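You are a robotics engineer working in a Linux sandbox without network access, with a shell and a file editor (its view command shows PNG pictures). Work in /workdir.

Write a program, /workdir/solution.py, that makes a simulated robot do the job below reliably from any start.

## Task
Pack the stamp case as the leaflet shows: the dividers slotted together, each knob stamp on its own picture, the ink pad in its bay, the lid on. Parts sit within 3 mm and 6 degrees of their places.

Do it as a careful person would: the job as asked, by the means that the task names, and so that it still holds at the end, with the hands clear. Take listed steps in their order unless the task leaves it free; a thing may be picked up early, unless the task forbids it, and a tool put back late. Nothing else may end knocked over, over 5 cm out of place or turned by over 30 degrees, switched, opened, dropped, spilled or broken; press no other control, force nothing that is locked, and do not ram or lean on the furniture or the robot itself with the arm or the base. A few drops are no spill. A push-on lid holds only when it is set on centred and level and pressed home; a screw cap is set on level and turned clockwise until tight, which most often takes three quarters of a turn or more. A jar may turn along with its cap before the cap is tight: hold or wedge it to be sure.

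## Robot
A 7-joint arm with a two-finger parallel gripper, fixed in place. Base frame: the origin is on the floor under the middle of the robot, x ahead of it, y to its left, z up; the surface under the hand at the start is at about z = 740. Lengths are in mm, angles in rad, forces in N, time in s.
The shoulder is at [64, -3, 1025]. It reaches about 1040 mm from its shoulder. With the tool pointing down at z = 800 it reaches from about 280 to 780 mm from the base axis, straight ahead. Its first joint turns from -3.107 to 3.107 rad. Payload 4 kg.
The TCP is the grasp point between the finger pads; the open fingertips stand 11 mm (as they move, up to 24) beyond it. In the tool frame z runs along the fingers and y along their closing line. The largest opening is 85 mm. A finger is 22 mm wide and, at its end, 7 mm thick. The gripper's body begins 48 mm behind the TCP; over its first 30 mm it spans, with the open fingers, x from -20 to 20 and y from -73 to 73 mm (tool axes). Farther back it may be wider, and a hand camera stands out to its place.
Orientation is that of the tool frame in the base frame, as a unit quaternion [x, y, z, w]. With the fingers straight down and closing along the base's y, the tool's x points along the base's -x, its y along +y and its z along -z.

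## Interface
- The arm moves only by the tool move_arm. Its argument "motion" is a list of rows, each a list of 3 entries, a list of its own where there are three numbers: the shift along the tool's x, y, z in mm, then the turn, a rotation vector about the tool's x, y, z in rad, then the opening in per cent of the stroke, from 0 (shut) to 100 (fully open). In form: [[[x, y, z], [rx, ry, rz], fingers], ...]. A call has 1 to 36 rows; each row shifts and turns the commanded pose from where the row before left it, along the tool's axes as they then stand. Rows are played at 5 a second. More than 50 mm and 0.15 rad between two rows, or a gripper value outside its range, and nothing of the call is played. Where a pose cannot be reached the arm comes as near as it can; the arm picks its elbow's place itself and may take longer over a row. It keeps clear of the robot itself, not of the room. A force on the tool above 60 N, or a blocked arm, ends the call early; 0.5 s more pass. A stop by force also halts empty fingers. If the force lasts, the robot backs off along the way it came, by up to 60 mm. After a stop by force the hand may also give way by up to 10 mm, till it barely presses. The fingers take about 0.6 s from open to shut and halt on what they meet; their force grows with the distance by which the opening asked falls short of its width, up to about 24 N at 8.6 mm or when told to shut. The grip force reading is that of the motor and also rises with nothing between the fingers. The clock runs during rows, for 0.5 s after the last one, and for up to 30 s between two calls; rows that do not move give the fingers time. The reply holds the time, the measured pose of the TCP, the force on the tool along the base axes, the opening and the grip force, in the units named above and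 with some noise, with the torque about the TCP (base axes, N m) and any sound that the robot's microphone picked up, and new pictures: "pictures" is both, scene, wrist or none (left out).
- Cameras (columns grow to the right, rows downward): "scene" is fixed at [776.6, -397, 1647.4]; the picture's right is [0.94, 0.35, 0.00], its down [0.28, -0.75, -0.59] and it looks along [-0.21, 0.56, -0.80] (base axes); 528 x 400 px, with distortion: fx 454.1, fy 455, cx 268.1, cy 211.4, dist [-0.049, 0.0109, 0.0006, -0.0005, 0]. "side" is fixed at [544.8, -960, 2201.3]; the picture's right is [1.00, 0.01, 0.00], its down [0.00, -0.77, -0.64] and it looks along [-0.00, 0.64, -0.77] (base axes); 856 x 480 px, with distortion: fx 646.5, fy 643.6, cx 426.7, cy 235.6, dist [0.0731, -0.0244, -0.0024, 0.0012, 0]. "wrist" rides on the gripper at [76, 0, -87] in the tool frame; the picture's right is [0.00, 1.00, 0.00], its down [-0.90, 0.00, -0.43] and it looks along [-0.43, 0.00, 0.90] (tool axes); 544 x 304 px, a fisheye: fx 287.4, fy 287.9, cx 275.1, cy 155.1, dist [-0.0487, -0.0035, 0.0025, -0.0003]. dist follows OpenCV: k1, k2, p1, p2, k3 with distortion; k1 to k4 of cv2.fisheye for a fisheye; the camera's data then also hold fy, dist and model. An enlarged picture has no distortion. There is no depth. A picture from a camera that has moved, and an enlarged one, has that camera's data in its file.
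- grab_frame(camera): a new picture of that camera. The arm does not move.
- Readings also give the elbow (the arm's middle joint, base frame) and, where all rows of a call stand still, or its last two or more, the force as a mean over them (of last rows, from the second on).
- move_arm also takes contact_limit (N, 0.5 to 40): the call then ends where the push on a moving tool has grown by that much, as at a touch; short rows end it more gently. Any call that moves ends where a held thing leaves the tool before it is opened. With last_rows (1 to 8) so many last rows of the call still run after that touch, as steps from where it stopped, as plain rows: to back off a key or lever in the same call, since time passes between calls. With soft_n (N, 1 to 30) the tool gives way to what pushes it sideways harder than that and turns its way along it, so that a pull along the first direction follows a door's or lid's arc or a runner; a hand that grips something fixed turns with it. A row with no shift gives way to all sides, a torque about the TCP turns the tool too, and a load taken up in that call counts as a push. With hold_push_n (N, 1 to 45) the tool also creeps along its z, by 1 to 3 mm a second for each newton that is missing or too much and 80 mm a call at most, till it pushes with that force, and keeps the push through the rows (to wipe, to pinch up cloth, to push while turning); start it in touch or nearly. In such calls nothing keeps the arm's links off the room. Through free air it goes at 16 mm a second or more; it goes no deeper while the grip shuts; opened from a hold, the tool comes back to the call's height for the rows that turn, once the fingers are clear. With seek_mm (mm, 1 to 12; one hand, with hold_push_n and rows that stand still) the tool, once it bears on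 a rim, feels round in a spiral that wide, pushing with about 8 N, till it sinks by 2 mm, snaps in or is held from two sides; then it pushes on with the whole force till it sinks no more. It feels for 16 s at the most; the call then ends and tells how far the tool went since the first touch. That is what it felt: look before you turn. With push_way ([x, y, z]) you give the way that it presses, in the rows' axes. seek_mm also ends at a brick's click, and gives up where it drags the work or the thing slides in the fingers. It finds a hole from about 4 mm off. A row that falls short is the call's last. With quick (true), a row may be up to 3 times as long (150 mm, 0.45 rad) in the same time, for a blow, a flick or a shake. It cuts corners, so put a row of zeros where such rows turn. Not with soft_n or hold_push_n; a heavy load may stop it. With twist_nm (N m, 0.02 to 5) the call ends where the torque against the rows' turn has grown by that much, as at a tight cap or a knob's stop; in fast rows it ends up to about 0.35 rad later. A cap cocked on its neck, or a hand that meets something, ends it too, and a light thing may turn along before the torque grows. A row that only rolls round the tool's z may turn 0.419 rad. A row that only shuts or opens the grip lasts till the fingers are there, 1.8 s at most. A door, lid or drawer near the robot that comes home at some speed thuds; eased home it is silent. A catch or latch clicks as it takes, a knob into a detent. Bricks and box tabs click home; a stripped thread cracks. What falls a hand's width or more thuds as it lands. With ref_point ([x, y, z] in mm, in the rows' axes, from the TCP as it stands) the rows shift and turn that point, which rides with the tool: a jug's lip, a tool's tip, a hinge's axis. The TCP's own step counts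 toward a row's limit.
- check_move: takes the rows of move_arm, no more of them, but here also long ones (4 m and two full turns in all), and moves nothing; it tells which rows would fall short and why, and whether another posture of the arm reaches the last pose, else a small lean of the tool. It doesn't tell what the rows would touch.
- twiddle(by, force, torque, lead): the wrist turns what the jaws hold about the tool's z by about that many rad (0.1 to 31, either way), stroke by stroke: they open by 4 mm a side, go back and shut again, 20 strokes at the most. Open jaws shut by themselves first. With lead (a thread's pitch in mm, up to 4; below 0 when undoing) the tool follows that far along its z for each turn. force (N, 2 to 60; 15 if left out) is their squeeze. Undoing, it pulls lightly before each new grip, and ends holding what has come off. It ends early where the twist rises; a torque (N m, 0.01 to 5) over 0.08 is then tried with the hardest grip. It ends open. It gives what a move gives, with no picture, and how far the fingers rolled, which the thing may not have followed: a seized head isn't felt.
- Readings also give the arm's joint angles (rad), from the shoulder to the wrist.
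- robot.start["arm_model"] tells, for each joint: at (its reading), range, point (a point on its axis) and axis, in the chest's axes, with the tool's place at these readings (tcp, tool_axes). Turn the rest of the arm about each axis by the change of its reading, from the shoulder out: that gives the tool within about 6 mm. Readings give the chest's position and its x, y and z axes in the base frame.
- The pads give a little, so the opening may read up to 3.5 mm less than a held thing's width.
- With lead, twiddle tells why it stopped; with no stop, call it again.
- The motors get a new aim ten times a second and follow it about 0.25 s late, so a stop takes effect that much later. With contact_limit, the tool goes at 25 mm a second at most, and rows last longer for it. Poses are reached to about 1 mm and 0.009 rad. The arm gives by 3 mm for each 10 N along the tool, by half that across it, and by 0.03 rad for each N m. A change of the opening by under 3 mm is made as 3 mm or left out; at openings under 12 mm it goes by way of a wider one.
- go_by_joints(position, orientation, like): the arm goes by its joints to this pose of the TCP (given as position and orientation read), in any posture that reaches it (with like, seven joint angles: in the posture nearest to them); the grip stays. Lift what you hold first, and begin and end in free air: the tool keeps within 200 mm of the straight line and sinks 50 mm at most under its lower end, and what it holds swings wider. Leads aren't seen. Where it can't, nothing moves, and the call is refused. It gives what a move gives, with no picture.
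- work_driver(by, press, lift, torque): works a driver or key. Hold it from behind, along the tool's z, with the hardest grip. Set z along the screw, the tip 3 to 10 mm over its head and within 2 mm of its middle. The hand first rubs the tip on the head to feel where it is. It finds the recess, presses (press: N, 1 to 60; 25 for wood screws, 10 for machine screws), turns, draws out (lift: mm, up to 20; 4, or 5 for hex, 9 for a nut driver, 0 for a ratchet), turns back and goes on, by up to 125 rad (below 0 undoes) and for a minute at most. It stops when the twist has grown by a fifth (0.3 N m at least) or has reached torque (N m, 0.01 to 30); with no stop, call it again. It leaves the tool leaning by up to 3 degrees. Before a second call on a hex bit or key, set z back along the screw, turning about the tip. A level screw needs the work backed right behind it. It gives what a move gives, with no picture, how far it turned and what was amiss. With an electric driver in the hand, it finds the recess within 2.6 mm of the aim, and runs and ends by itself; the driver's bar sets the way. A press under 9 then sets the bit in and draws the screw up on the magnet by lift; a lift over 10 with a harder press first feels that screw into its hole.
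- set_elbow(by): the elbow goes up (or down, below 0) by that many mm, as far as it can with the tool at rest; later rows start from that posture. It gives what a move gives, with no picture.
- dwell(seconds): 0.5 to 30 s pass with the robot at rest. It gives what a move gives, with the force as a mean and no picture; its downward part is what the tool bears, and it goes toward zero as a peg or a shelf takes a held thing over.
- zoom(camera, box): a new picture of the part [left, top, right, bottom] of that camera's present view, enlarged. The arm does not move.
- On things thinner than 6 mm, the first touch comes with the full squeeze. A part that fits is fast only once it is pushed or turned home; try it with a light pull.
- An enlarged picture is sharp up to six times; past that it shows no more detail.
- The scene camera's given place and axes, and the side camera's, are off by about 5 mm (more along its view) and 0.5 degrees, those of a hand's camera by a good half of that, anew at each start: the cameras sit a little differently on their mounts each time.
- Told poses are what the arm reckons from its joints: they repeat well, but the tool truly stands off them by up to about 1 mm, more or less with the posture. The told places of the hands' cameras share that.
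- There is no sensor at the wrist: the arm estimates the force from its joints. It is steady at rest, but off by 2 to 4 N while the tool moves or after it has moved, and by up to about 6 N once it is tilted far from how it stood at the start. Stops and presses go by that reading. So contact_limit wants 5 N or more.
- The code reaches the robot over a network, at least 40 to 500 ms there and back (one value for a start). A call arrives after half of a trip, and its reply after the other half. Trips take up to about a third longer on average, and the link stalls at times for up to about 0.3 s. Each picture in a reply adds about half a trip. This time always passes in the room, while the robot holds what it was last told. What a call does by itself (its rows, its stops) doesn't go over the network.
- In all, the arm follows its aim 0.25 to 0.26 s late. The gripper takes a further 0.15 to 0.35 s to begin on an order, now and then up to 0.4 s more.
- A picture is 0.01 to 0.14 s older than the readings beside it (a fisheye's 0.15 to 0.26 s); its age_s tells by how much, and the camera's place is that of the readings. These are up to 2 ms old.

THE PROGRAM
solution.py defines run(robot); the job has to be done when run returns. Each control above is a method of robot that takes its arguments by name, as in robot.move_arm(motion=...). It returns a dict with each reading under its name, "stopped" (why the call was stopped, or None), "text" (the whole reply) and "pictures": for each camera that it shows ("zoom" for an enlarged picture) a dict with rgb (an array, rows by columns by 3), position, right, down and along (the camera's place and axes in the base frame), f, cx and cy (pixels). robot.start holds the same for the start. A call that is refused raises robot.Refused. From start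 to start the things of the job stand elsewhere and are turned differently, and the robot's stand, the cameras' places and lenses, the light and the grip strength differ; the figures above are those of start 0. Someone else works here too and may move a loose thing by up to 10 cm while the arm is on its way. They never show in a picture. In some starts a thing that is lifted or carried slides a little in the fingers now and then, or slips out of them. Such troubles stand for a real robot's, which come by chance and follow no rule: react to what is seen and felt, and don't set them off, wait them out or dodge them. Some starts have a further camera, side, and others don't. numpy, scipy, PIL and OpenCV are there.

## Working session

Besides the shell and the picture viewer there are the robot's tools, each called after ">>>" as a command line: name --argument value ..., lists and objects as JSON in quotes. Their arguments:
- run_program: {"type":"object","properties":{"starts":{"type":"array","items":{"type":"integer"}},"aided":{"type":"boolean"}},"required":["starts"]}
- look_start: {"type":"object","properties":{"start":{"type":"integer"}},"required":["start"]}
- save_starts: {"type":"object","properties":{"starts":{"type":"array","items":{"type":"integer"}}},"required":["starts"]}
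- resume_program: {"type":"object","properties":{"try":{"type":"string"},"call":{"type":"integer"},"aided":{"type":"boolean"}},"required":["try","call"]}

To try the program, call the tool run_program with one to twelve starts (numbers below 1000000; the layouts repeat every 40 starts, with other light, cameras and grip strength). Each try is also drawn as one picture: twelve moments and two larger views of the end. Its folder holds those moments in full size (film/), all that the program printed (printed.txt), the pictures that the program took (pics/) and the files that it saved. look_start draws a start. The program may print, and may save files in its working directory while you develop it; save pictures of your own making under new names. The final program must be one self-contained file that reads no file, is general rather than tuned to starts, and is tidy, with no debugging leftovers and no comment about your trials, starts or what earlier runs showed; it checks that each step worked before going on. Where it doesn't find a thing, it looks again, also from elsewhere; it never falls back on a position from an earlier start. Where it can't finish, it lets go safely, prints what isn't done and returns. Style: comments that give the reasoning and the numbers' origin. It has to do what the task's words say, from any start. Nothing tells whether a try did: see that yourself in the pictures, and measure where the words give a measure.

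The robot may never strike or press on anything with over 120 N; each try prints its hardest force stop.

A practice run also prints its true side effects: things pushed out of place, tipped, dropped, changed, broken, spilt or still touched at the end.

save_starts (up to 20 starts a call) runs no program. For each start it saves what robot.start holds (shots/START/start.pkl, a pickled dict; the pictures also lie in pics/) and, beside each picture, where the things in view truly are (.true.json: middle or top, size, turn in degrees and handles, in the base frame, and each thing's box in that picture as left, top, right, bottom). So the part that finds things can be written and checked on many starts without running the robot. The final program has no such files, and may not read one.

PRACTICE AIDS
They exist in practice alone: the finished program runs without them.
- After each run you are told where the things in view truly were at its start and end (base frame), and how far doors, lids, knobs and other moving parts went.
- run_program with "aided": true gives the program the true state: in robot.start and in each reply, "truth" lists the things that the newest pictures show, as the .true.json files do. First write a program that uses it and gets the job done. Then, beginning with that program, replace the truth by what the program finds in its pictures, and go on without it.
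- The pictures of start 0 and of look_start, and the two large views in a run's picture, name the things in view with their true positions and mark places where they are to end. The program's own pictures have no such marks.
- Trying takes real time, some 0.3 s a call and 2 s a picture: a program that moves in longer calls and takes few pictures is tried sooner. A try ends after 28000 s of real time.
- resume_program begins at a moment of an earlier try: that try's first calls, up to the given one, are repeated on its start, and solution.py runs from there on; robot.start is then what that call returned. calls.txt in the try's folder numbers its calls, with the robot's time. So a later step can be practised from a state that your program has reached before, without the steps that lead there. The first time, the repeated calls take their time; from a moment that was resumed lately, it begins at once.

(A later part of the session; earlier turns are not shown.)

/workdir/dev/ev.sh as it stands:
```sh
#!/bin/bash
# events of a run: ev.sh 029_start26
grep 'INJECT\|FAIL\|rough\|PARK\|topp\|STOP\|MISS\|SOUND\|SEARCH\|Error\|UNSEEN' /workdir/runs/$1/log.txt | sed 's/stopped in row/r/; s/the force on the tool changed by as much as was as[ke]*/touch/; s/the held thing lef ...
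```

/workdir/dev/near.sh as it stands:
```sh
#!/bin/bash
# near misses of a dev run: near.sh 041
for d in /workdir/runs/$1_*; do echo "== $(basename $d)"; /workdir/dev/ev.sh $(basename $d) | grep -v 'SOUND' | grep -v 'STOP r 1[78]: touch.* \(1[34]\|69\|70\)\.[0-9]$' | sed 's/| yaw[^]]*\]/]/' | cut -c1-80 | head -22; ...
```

```bash
cd /workdir && ls && ls dev
```

```text
__pycache__
dev
old
pics
runs
shots
solution.py
src
start0
v
base.py
build.sh
cal0.py
cal6.npy
cal8.npy
cardof.py
drops.py
ev.sh
exp1.py
fd.py
full_inject.py
glances.py
hooks.py
inject.py
lastviews.py
load.py
mont.py
names.py
near.sh
plantest.py
pv.py
slips.py
sub.py
```

```bash
cd /workdir && dev/near.sh 041 2>&1 | head -80; python dev/lastviews.py 041
```

```text
== 041_start200
== 041_start206
== 041_start209
c163 v60 STOP r 5: LEFT [704.3 -37.3 833.3 ] [-0.1 -1.5 0.2] 0.0
== 041_start210
c595 v201 STOP r 6: LEFT [815.0 198.5 888.6 ] [ 1.9 -1.5 1.8] 0.0
== 041_start211
== 041_start213
c239 v84 STOP r 13: touch [617.6 260.1 806.2 ] [-0.5 0.8 2.3] 2.3
== 041_start214
c171 v62 STOP r 7: LEFT [730.9 9.5 847.7 ] [-0.8 -1.1 -0.3] 0.0
c370 v124 in hand clover stamp 25.0 UNSEEN
== 041_start215
c583 v201 FAIL lid it is no longer where it was
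c588 v203 SEARCH lid
== 041_start216
c204 v72 STOP r 15: touch [622.5 395.7 803.2 ] [ 0.5 -0.3 0.7] 2.4
c214 v74 STOP r 14: touch [623.7 395.9 805.7 ] [ 0.1 0.4 -1. ] 2.4
c245 v84 STOP r 6: LEFT [689.9 14.9 834.2 ] [-0.6 -0.8 -1.1] 0.0
== 041_start217
c98 v42 in hand long divider 2.4 UNSEEN
c103 v42 STOP r 12: touch [515.4 395.8 807.1 ] [-1.6 -0.6 0.8] 2.4
c123 v44 STOP r 12: touch [517.0 394.7 807.2 ] [-1.5 -2.6 -0.2] 2.4
c136 v46 STOP r 13: touch [516.0 394.4 807.5 ] [-0.2 -1.2 -0.3] 2.4
c141 v46 STOP r 11: touch [657.9 88.6 808.8 ] [-0.1 -2. 1.1] 2.4
== 041_start218
c204 v72 STOP r 12: touch [671.7 -157.9 808.9 ] [1.8 0.8 1.7] 2.4
c536 v168 STOP r 6: LEFT [520.7 -191.5 846.8 ] [0.4 2.1 0.1] 0.0
c546 v171 FAIL ink pad it is no longer where it was
c552 v173 SEARCH ink pad
== 041_start220
```

View /workdir/v/last_041.jpg

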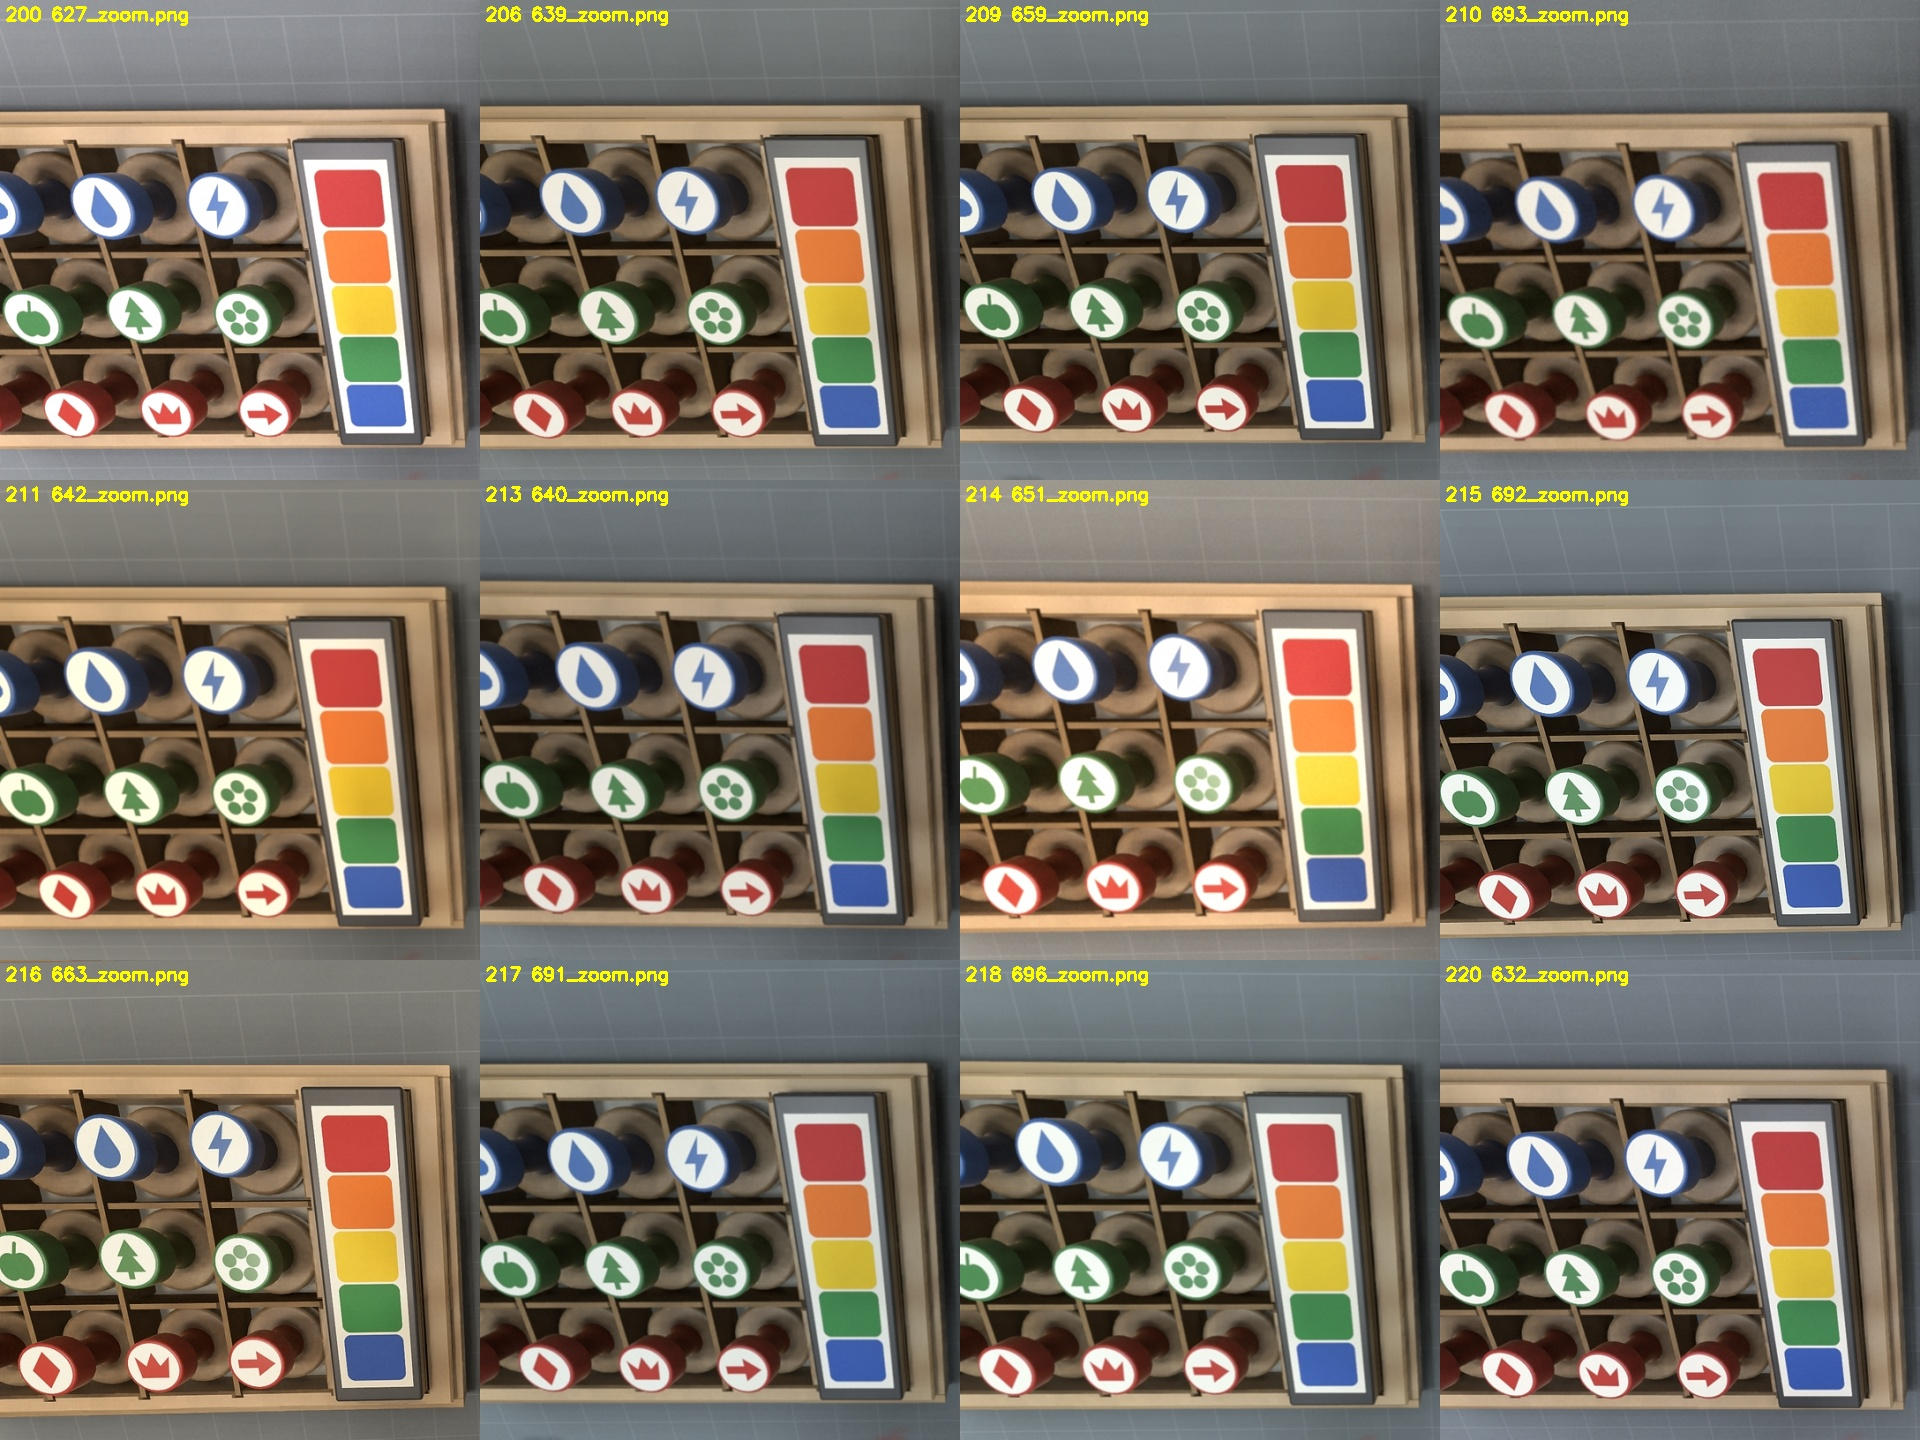

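View /workdir/v/ends_041.jpg

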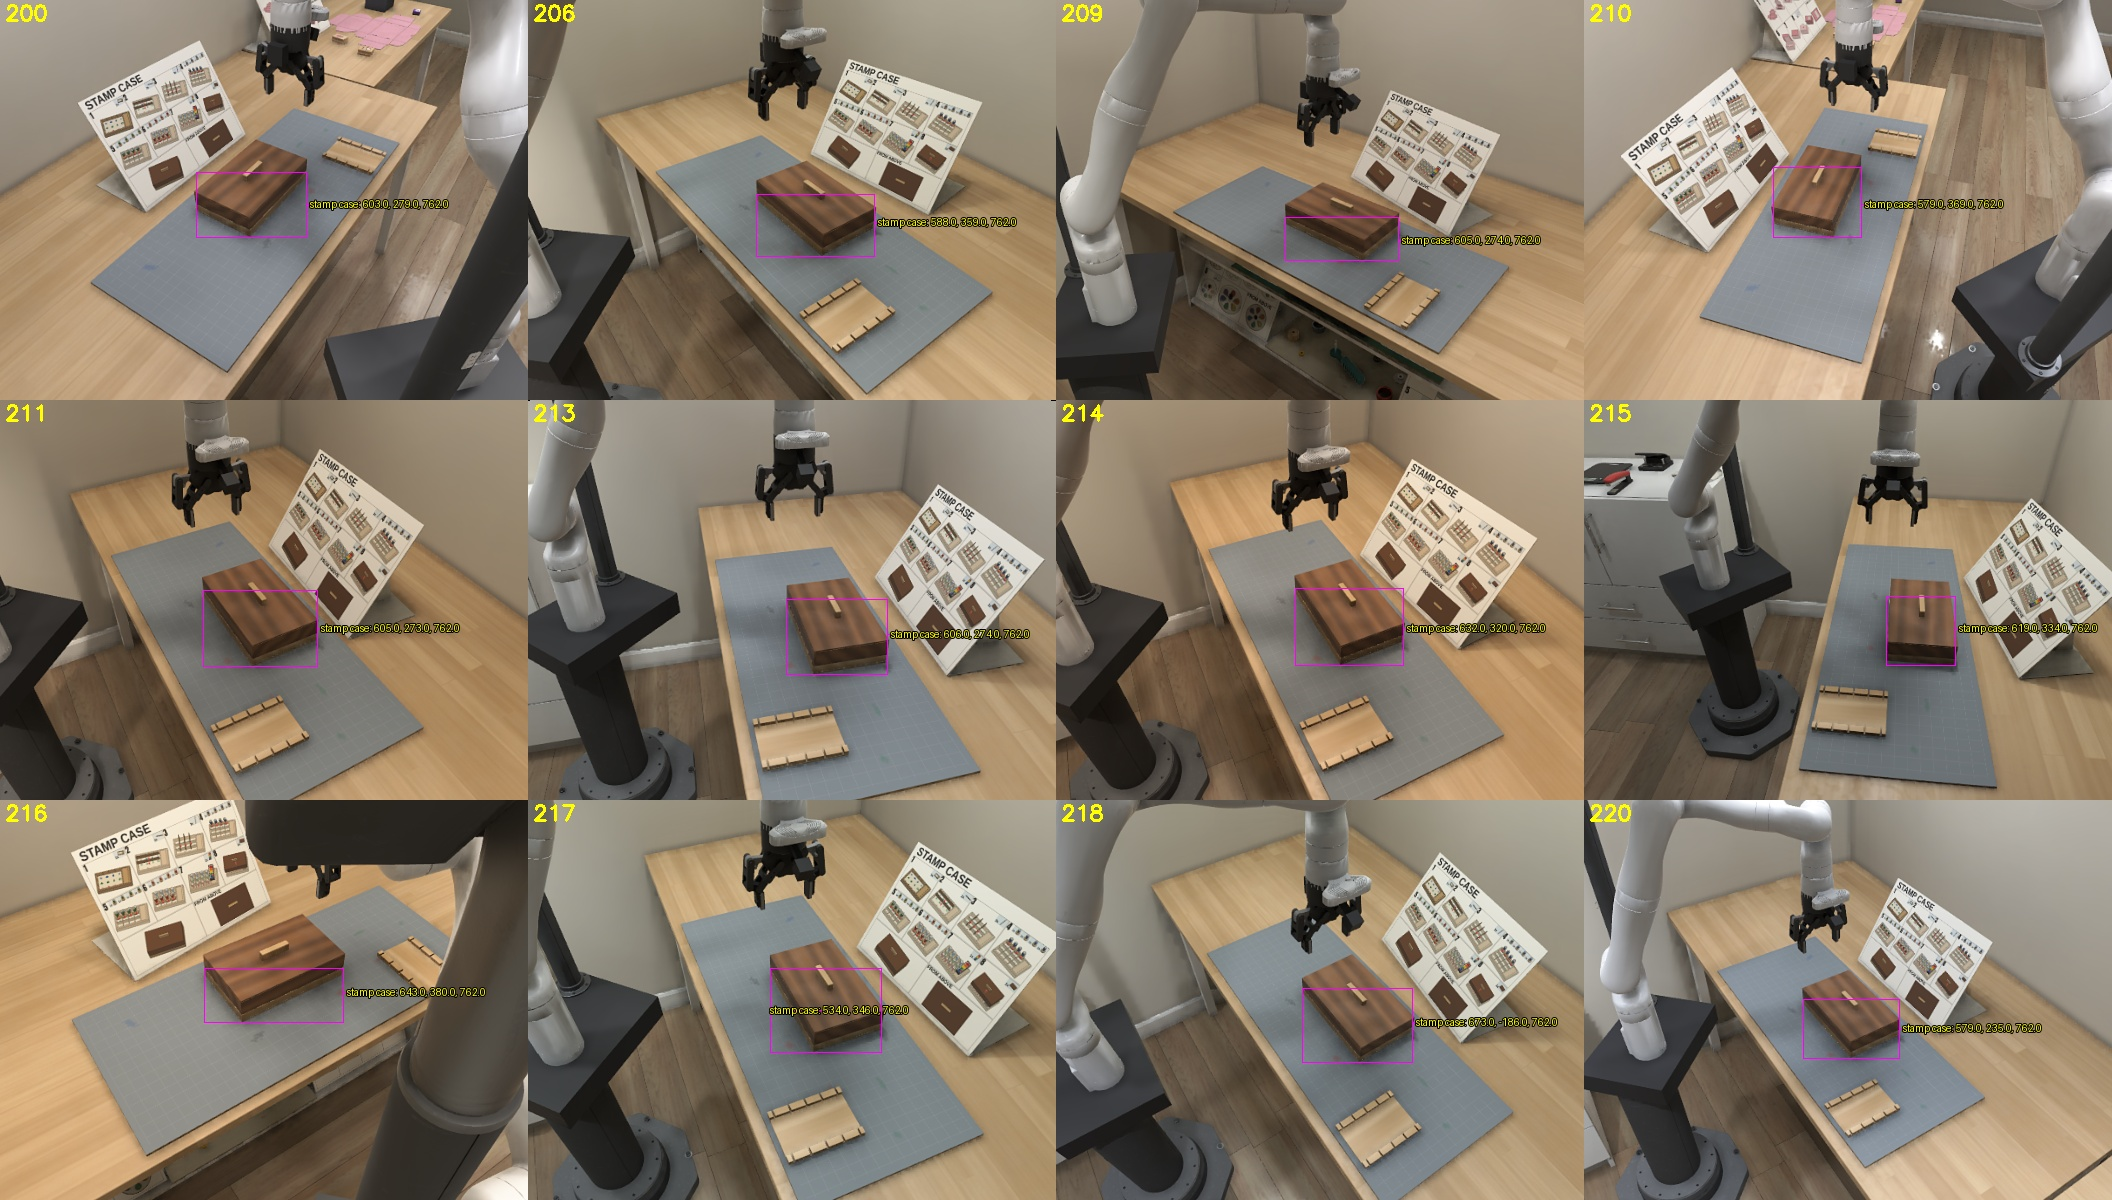

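```bash
cd /workdir && grep -n "" runs/041_start217/log.txt | sed -n 1,110p | cut -c1-200
```

```text
1:c49 v21 cal [1.1 -1.2 -2.5 | 1 -3 -1] [534.0 343.3 747.4 | yaw -45.1 tilt 0.1] 0.19 96
2:c49 v21 spotted 12
3:c51 v22       disc clover 2.63 [444.3 492.2 748.0 | yaw -129.8 tilt 0.1]
4:c53 v23       disc apple 2.64 [358.0 427.3 747.6 | yaw -35.4 tilt 0.1]
5:c55 v24       disc spruce 2.63 [277.0 382.7 747.7 | yaw 126.2 tilt 0.1]
6:c57 v25       disc cloud 2.59 [337.6 321.9 747.6 | yaw -161.6 tilt 0.1]
7:c59 v26       disc raindrop 2.58 [218.2 432.8 747.7 | yaw 35.6 tilt 0.0]
8:c61 v27       disc sun 2.56 [159.9 386.5 747.9 | yaw -137.9 tilt 0.1]
9:c63 v28       disc note 2.62 [87.2 515.2 746.1 | yaw 60.2 tilt 15.5]
10:c65 v29       disc arrow 2.6 [155.3 575.4 747.3 | yaw 93.4 tilt 20.2]
11:c67 v30       disc diamond 2.59 [229.9 542.6 747.7 | yaw 175.6 tilt 0.1]
12:c69 v31       disc blossom 2.49 [359.4 540.4 748.1 | yaw 129.0 tilt 0.1]
13:c71 v32       disc lightning 2.57 [313.5 618.8 747.8 | yaw -110.2 tilt 0.1]
14:c73 v33       disc crown 2.54 [393.9 637.2 748.0 | yaw 45.9 tilt 0.1]
15:c73 v33 ink pad [421.2 240.5 747.9 | yaw 162.9 tilt 0.0]
16:c73 v33 lid [775.3 166.5 747.3 | yaw 134.9 tilt 0.0]
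17:c73 v33 rack [633.4 32.1 747.2 | yaw -45.1 tilt 0.0]
18:c79 v35       refit rack 0.89 [0.1 -0.2 -0.1 | 1 -1 -0]
19:c79 v35 long divider
20:c83 v37       refit rack 0.89 [0.0 -0.1 0.4 | 2 -1 -0]
21:c87 v39       ends -0.0 21.93
22:c87 v39       refit 0.78 [679.9 78.2 750.9 | yaw -45.1 tilt 0.1] [-0.0 -0.2 -0.7 | 0 -1 0] free 0.78 [-0.0 0.0 -0.0 | 1 -1 -0]
23:c87 v39    grip [-23.0 -0.0 29.0 | yaw 180.0 tilt 180.0] 2.5 16.5 [(0, 2.2), (0, 1.6)] 232
24:c90 v40       ends -0.4 10.11
25:c90 v40       refit 0.93 [680.0 78.4 751.1 | yaw -45.1 tilt 0.1] [-0.0 0.2 0.2 | -0 -0 -0] free 1.0 [-0.7 -0.0 0.9 | -2 8 0]
26:c92 v40       settle 1 0.44
27:c94 v40    gripped 2.4 [-0.6 0.4 -0.3 | 0 1 -4]
28:c97 v41       refit case 0.88 [-0.0 0.2 0.3 | -0 1 0]
29:c98 v42       ends -1.0 6.28
30:c98 v42       refit 0.39 [538.1 371.5 825.3 | yaw -45.0 tilt 0.1] [-1.2 -0.1 -0.0 | 0 -0 -1] free 0.79 [0.3 0.1 -3.0 | -0 -12 -1]
31:c98 v42    in hand long divider 2.4 UNSEEN
32:c102 v42       settle 2 0.27
33:c103 v42    STOP stopped in row 12: the force on the tool changed by as much as was ask [515.4 395.8 807.1 | yaw 135.1 tilt 179.8] [-1.6 -0.6  0.8] 2.4
34:c103 v42    down [-0.7 0.9 27.7 | 4 0 3] [-1.6 -0.6  0.8]
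35:c106 v43       refit case 0.87 [0.0 0.0 0.1 | -0 1 0]
36:c107 v44       ends 0.4 6.01
37:c107 v44       refit 0.7 [538.8 370.0 825.8 | yaw -45.3 tilt 0.4] [0.3 -0.1 -0.1 | 0 -0 -0] free 0.82 [0.1 0.1 1.1 | 3 -29 0]
38:c107 v44    in hand long divider 2.4 [0.3 -0.1 -0.1 | 0 -0 -0]
39:c122 v44       settle 13 0.19
40:c123 v44    STOP stopped in row 12: the force on the tool changed by as much as was ask [517.0 394.7 807.2 | yaw 135.2 tilt 179.3] [-1.5 -2.6 -0.2] 2.4
41:c123 v44    down [1.8 0.8 27.7 | 9 -9 5] [-1.5 -2.6 -0.2]
42:c126 v45       refit case 0.88 [-0.2 0.3 0.2 | 0 1 -2]
43:c127 v46       ends -0.0 6.15
44:c127 v46       refit 0.67 [537.8 372.1 825.7 | yaw -45.3 tilt 0.4] [-0.1 0.2 -0.2 | 0 -0 -0] free 0.77 [0.1 0.1 -0.6 | 3 -3 0]
45:c127 v46    in hand long divider 2.4 [-0.1 0.2 -0.2 | 0 -0 -0]
46:c135 v46       settle 6 0.49
47:c136 v46    STOP stopped in row 13: the force on the tool changed by as much as was ask [516.0 394.4 807.5 | yaw 134.7 tilt 179.6] [-0.2 -1.2 -0.3] 2.4
48:c136 v46    down [1.3 0.5 27.6 | 6 -6 -2] [-0.2 -1.2 -0.3]
49:c136 v46    grip [-23.0 -0.0 29.0 | yaw 180.0 tilt 180.0] 2.5 16.5 [(0, 2.2), (0, 1.6)] 232
50:c141 v46    STOP stopped in row 11: the force on the tool changed by as much as was ask [657.9 88.6 808.8 | yaw 134.9 tilt 179.4] [-0.1 -2.   1.1] 2.4
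51:c141 v46    down [-0.5 0.7 22.5 | 3 8 -1] [-0.1 -2.   1.1]
52:c144 v46    gripped 2.4 [-0.3 -0.1 -0.0 | 0 0 -1]
53:c147 v47       refit case 0.87 [-0.5 -0.5 -0.0 | 0 1 3]
54:c148 v48       ends 2.8 6.44
55:c148 v48       refit 0.9 [540.5 369.7 825.0 | yaw -45.2 tilt 0.1] [3.1 0.0 0.1 | -0 0 -4] free 0.95 [-0.5 -0.0 0.4 | -1 5 0]
56:c148 v48    in hand long divider 2.4 [3.1 0.0 0.1 | -0 0 -4]
57:c160 v48       settle 10 0.59
58:c161 v48    down [0.0 -0.0 2.1 | -2 -0 -3] [-1.1 -2.   3.3]
59:c168 v50       refit 0.91 [530.3 379.8 752.4 | yaw -45.1 tilt 0.0] [-0.8 0.1 -0.6 | 0 0 -1] free 0.93 [-0.0 0.0 0.0 | 0 0 0]
60:c169 v51       refit case 0.92 [-0.4 -0.1 0.1 | 1 -1 0]
61:c169 v51    OFF long divider [-0.4 0.2 -0.7 | 0 0 -1]
62:c169 v51 long divider
63:c173 v53       refit rack 0.87 [-0.1 -0.1 -0.5 | 1 -1 0]
64:c177 v55       ends 0.2 23.51
65:c177 v55       refit 0.88 [656.8 55.2 751.2 | yaw -45.1 tilt 0.0] [0.1 0.2 0.1 | 0 -1 -0] free 0.88 [0.0 0.0 -0.0 | 1 -1 -0]
66:c177 v55    grip [-23.0 -0.0 29.0 | yaw 180.0 tilt 180.0] 2.5 16.5 [(0, 2.2), (0, 1.6)] 232
67:c180 v56       ends -0.2 10.45
68:c180 v56       refit 0.88 [656.8 55.2 751.2 | yaw -45.1 tilt 0.0] [-0.0 0.0 0.0 | 0 0 -0] free 0.95 [-0.6 -0.0 0.6 | -1 9 0]
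69:c181 v56       settle 0 0.69
70:c183 v56    gripped 2.4 [-0.6 -0.2 0.2 | 1 -4 1]
71:c186 v57       refit case 0.9 [-0.3 -0.0 -0.4 | 0 1 0]
72:c187 v58       ends -0.6 6.36
73:c187 v58       refit 0.92 [504.5 339.8 825.2 | yaw -45.3 tilt 0.0] [-0.2 -0.2 -0.1 | 0 -0 -2] free 0.99 [-0.5 -0.0 0.5 | -1 2 0]
74:c187 v58    in hand long divider 2.4 [-0.2 -0.2 -0.1 | 0 -0 -2]
75:c191 v58       settle 2 0.43
76:c192 v58    down [-0.3 0.3 2.2 | -0 -0 2] [-0.5 -2.   2.1]
77:c199 v60       refit 0.92 [497.2 347.7 752.0 | yaw -45.0 tilt 0.0] [-0.8 0.2 -0.6 | 1 0 1] free 0.92 [-0.0 0.0 0.0 | 2 0 0]
78:c200 v61       refit case 0.89 [-0.4 -0.3 0.1 | 2 -1 -0]
79:c200 v61    OFF long divider [-0.4 0.5 -0.7 | 1 0 1]
80:c200 v61 short divider
81:c204 v63       refit rack 0.92 [-0.3 -0.1 -0.1 | 1 -0 -1]
82:c208 v65       ends -0.0 23.67
83:c208 v65       refit 0.86 [633.3 31.5 750.8 | yaw -45.1 tilt 0.0] [0.1 -0.0 -0.2 | 0 -0 0] free 0.88 [0.0 0.0 -0.0 | 1 -1 -0]
84:c208 v65    grip [-0.0 -0.0 29.0 | yaw 180.0 tilt 180.0] 2.5 16.5 [(0, 2.3), (0, 0.0)] 232
85:c211 v66       ends -0.0 9.45
86:c211 v66       refit 0.96 [633.2 32.2 750.7 | yaw -45.2 tilt 0.0] [-0.5 0.4 -0.0 | -0 -0 -0] free 0.96 [0.1 -0.0 -0.0 | -1 -4 -0]
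87:c212 v66       settle 0 0.34
88:c214 v66    gripped 2.4 [-0.0 0.2 -0.2 | 0 -4 -0]
89:c217 v67       refit case 0.96 [-0.5 0.3 -0.2 | -0 0 -0]
90:c218 v68       ends 0.4 6.67
91:c218 v68       refit 0.99 [473.4 388.0 822.7 | yaw -135.0 tilt 0.3] [0.3 0.2 0.0 | -0 0 -1] free 0.99 [0.1 -0.0 0.3 | -1 -6 -0]
92:c218 v68    in hand short divider 2.4 [0.3 0.2 0.0 | -0 0 -1]
93:c222 v68       settle 2 0.4
94:c223 v68    down [-0.9 -0.1 5.3 | 1 1 1] [-0.9 -2.7  7.9]
95:c229 v70       refit 0.92 [480.9 396.5 751.9 | yaw -135.1 tilt 0.0] [-0.2 -0.0 -0.5 | -0 0 -0] free 0.94 [-0.0 -0.0 -0.0 | -1 0 -0]
96:c230 v71       refit case 0.89 [0.3 1.1 0.5 | 1 -1 -5]
97:c230 v71    OFF short divider [1.3 -0.3 -1.0 | -0 0 4]
98:c230 v71 short divider
99:c234 v73       refit rack 0.87 [0.1 0.1 0.6 | 0 -0 -0]
100:c238 v75       ends -0.0 24.4
101:c238 v75       refit 0.83 [610.0 8.1 751.8 | yaw -45.2 tilt 0.0] [0.2 -0.1 0.2 | 0 -0 -0] free 0.87 [-0.0 0.0 0.0 | 1 -1 -0]
102:c238 v75    grip [-0.0 -0.0 29.0 | yaw 180.0 tilt 180.0] 2.5 16.5 [(0, 2.3), (0, 0.1)] 232
103:c241 v76       ends -0.6 12.08
104:c241 v76       refit 0.97 [609.7 9.0 751.8 | yaw -45.2 tilt 0.0] [-0.8 0.4 -0.0 | -0 -0 -0] free 0.99 [0.1 -0.0 -1.0 | -1 -4 -0]
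105:c243 v76       settle 1 0.67
106:c245 v76    gripped 2.4 [-0.4 -0.1 0.2 | 1 -2 -2]
107:c248 v77       refit case 0.95 [-0.5 0.1 -0.3 | 0 -0 1]
108:c249 v78       ends 0.4 6.86
109:c249 v78       refit 0.99 [506.8 357.5 822.2 | yaw -135.4 tilt 0.2] [0.3 0.1 0.0 | -0 0 -1] free 0.99 [0.1 -0.0 0.1 | -1 -7 -0]
110:c249 v78    in hand short divider 2.4 [0.3 0.1 0.0 | -0 0 -1]
```

```bash
cd /workdir && wc -l src/* && cat src/4_arm.py
```

```text
   226 src/1_parts.py
   528 src/2_vision.py
   248 src/3_fallen.py
   227 src/4_arm.py
   386 src/5_kinds.py
   622 src/6_job.py
  2237 total
# ---------------------------------------------------------------------------- the arm

class Failure(Exception):
    """A step didn't work; the text says how."""


class GiveUp(Exception):
    """A step of the leaflet can't be completed, so the later ones must not follow."""


class Dropped(Failure):
    def __init__(self):
        super().__init__("it slipped out of the fingers")


class Blocked(Failure):
    """Something is in the way, so there is no use in trying again at once."""


# From robot.start["arm_model"]: the shoulder, upper arm, forearm, and wrist to TCP.
SHOULDER = np.array([60.0, 0.0, 1025.0])
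UPPER_ARM, FOREARM, HAND = 420.8, 314.4, 309.5
STROKE = 85.0
FINGERS_DOWN = turn(x=np.pi)
SKYLINE = 815.0     # 8 mm over the tallest loose things: packed stamps and the lid's handle


def posture(tool):
    """With the elbow up: spare reach in mm, the wrist's bend and the hand's roll."""
    way = carry(tool, -HAND * UP) - SHOULDER
    distance = norm(way)
    at_wrist = np.arccos(np.clip((FOREARM ** 2 + distance ** 2 - UPPER_ARM ** 2)
                                 / (2 * FOREARM * distance), -1, 1))
    forearm = carry(turn(*at_wrist * unit(np.cross(UP, way))), unit(way))
    hinge = swing(forearm, tool[:3, 2])
    roll = np.arctan2(hinge @ tool[:3, 0], -hinge @ tool[:3, 1])
    return UPPER_ARM + FOREARM - distance, norm(hinge), roll


def in_reach(tool):
    """Keeps clear of the straight and the folded arm, and of the wrist's limits (2.04, 3.05)."""
    spare, bend, roll = posture(tool)
    return 10 < spare < 450 and 0.15 < bend < 1.92 and abs(roll) < 2.75


def to_polar(tool):
    """Bearing, radius and height of the TCP, the hand's yaw from the bearing, and its lean."""
    x, y, _ = tool[:3, 3] - SHOULDER
    bearing = np.arctan2(y, x)
    facing = turn(z=-bearing) @ tool
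    lean = swing(-UP, facing[:3, 2])
    roll = posture(tool)[2]
    yaw = roll + wrap(yaw_of(turn(*-lean) @ facing) - roll)
    return np.array([bearing, np.hypot(x, y), tool[2, 3], yaw, lean[0], lean[1]])


def from_polar(bearing, radius, z, yaw, lean_x, lean_y):
    return (shift(*SHOULDER[:2]) @ turn(z=bearing) @ shift(radius, 0, z) @ turn(lean_x, lean_y)
            @ turn(z=yaw) @ FINGERS_DOWN)


def along_arc(start, goal, shares, loaded):
    """Poses on a way round the base. The hand turns the way that keeps its last joint off the
    limits. If it is loaded its lean turns along with it, so that the load stays level."""
    ends, poses = np.array([to_polar(start), to_polar(goal)]), []
    for share in shares:
        *place, yaw = (1 - share, share) @ ends[:, :4]
        leans = [turn(z=loaded * (yaw - end[3]))[:2, :2] @ end[4:] for end in ends]
        poses.append(from_polar(*place, yaw, *np.dot((1 - share, share), leans)))
    return poses


def way_back(tool, distance):
    """The shift that takes the fingers off a part: as nearly upward as their pads allow."""
    return shift(*distance * unit(UP - tool[2, 1] * tool[:3, 1]))


class Arm:
    """Moves to absolute poses and takes pictures with the hand camera."""

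    def __init__(self, robot):
        self.robot, self.reply = robot, robot.start
        self.aim = self.pose            # rows count from the commanded pose, not the measured one
        self.opening = STROKE
        self.mount = np.eye(4)
        self.lens = robot.start["pictures"]["wrist"]
        self.camera = inverse(self.pose) @ camera_pose(self.lens)

    @property
    def pose(self):
        return frame(Rotation.from_quat(self.reply["orientation"]).as_matrix(),
                     self.reply["position"])

    @property
    def width(self):
        return self.reply["grip_width"]

    @property
    def force(self):
        return np.array(self.reply["contact_force"])

    def play(self, poses, contact_limit=None):
        """Runs through the poses, one row each. Returns why it was stopped, or None."""
        options = {"contact_limit": contact_limit} if contact_limit else {}
        for first in range(0, len(poses), 36):
            batch = poses[first:first + 36]
            steps = [between(a, b) for a, b in zip([self.aim] + batch, batch)]
            rows = [[s[:3].tolist(), s[3:].tolist(), 100 * self.opening / STROKE] for s in steps]
            try:
                self.reply = self.robot.move_arm(motion=rows, **options)
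            except self.robot.Refused:
                raise Failure("a move was refused") from None
            self.aim, stopped = batch[-1], self.reply["stopped"]
            if stopped:
                log('   STOP', self.reply["stopped"][:70], show(self.pose), self.force, self.width)  #DEV
                self.aim = self.pose
                if "left the tool" in stopped:
                    raise Dropped
                return stopped
        return None

    def straight(self, *goals, step=15.0, contact_limit=None):
        """Straight moves from goal to goal, at most `step` mm and a matching turn to a row."""
        poses = []
        for start, goal in zip((self.aim,) + goals, goals):
            way = between(start, goal)
            count = int(max(norm(way[:3]) / step, norm(way[3:]) / min(0.012 * step, 0.14))) + 1
            poses += [start @ nudge(way * (k + 1) / count) for k in range(count)]
        return self.play(poses, contact_limit)

    def is_at(self, goal, tolerance):
        miss = between(goal, self.pose)
        return max(norm(miss[:3]), 130 * norm(miss[3:])) < tolerance     # 130: half the lid

    def unwind(self, goal):
        """Goes to a pose by the joints, to end with the elbow up and the hand off its limits."""
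        try:
            self.reply = self.robot.go_by_joints(
                position=goal[:3, 3].tolist(),
                orientation=Rotation.from_matrix(goal[:3, :3]).as_quat().tolist(),
                like=[float(to_polar(goal)[0]), 0.6, 0, 1.4, 0, 1.2, float(posture(goal)[2])])
        except self.robot.Refused:
            self.straight(self.pose, step=45)
            raise Failure("the arm didn't reach the place") from None
        self.aim = goal

    def arc(self, goal):
        """A move round the base that starts and ends gently, and is slower with a load."""
        loaded = self.opening == 0
        longest = 30 if loaded else 45      # a row may have 50 mm and 0.15 rad
        for count in itertools.count(2):
            shares = 0.5 - 0.5 * np.cos(np.linspace(0, np.pi, count))
            poses = along_arc(self.aim, goal, shares, loaded)
            steps = np.array([between(a, b) for a, b in zip(poses, poses[1:])])
            if norm(steps[:, :3]).max() < longest and norm(steps[:, 3:]).max() < 0.145:
                break
        # Still rows at the end: a picture is up to 0.26 s older than its readings.
        if self.play(poses[1:] + [goal] * 3):
            raise Failure("the arm was stopped on its way")
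        # Turning the hand swings the elbow out, which would use up the wrist's bend in the end.
        if abs(self.reply["joint angles"][2]) > 0.7:
            self.reply = self.robot.set_elbow(by=300)
        if not self.is_at(goal, 15):    # a joint is at its limit
            log('   ARC MISS', six(goal, self.pose), self.reply['joint angles'], np.round(posture(goal), 2))  #DEV
            self.unwind(goal)
        if not self.is_at(goal, 1.8):   # after a stop the commanded pose is only roughly known
            self.aim = self.pose
            self.straight(goal, goal, goal)

    def settle(self, goal, points, tolerance):
        """Trims the aim until points that ride on the tool are where the goal would put them.

        The joints come to rest in steps of 0.002 rad, so each new aim is missed anew by about
        0.4 mm; the readings show by how much, and a slow move down then keeps its line.
        """
        for _ in range(14):
            pose = self.pose
            miss = norm((carry(goal, points) - carry(pose, points)) * [1, 1, 0.3]).max()
            if miss < tolerance or apart(self.aim, goal) > 4:   # more trim means it is touching
                break
            twist = pose[:3, :3] @ between(pose, goal)[3:]
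            self.play([frame(turn(*0.5 * twist)[:3, :3] @ self.aim[:3, :3],
                             self.aim[:3, 3] + 0.6 * (goal[:3, 3] - pose[:3, 3]))])
            tolerance *= 1.04
        log('      settle', _, miss)  #DEV

    def grip(self, opening):
        self.opening = float(np.clip(opening, 0, STROKE))
        self.play([self.aim] * 2)

    def withdraw(self):
        """Raises the empty hand clear of everything."""
        if self.aim[2, 3] < SKYLINE + 25:
            clear = way_back(self.aim, 20) @ self.aim
            self.straight(clear, raised(clear, max(SKYLINE + 25 - clear[2, 3], 0)))

    def look(self, points=None):
        """An enlarged picture that holds the points; without any, one of 80 degrees across."""
        height, width = self.lens["rgb"].shape[:2]
        middle = np.array([self.lens["cx"], self.lens["cy"]])
        low, high = np.array([middle[0] - 172, 0]), np.array([middle[0] + 172, height])
        if points is not None:
            local = carry(inverse(self.pose @ self.camera @ self.mount), points)
            angle = np.arctan2(norm(local[:, :2]), local[:, 2])
            radius = self.lens["f"] * angle * (1 + self.lens["dist"][0] * angle ** 2)
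            pixels = middle + unit(local[:, :2]) * radius[:, None]
            # The fisheye's far rim would stretch the picture until nothing is left of its middle.
            low = np.clip(pixels.min(0), [width / 2 - 185, 0], [width / 2 + 140, height - 45])
            high = np.clip(pixels.max(0), low + 45, [width / 2 + 185, height])
        reply = self.robot.zoom(camera="wrist", box=[int(v) for v in (*low, *high)])
        return View(reply["pictures"]["zoom"], self.mount, self.pose, self.width)

    def viewpoint(self, target, distance, yaw=0.0, lean=0.0, aside=0.0, ahead=0.27):
        """A tool pose that shows the target clear of the fingers, `aside` and `ahead` rad off their
        direction. `yaw` counts from the camera facing the robot; the hand leans outward by `lean`,
        or as its reach demands."""
        x, y, _ = target - SHOULDER
        sight = self.camera[:3, 3] + distance * unit(np.array([-ahead, aside, 1]))
        for outward in sorted(np.arange(-8, 24) * 0.05, key=lambda angle: abs(angle - lean)):
            tool = from_polar(np.arctan2(y, x), np.hypot(x, y), target[2], yaw, 0, -outward)
            tool = tool @ shift(*-sight)
            tool = raised(tool, max(0.0, SKYLINE + 35 + 40 * abs(outward) - tool[2, 3]))
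            if in_reach(tool):
                return tool
        raise Failure("there is no place to look from")
```

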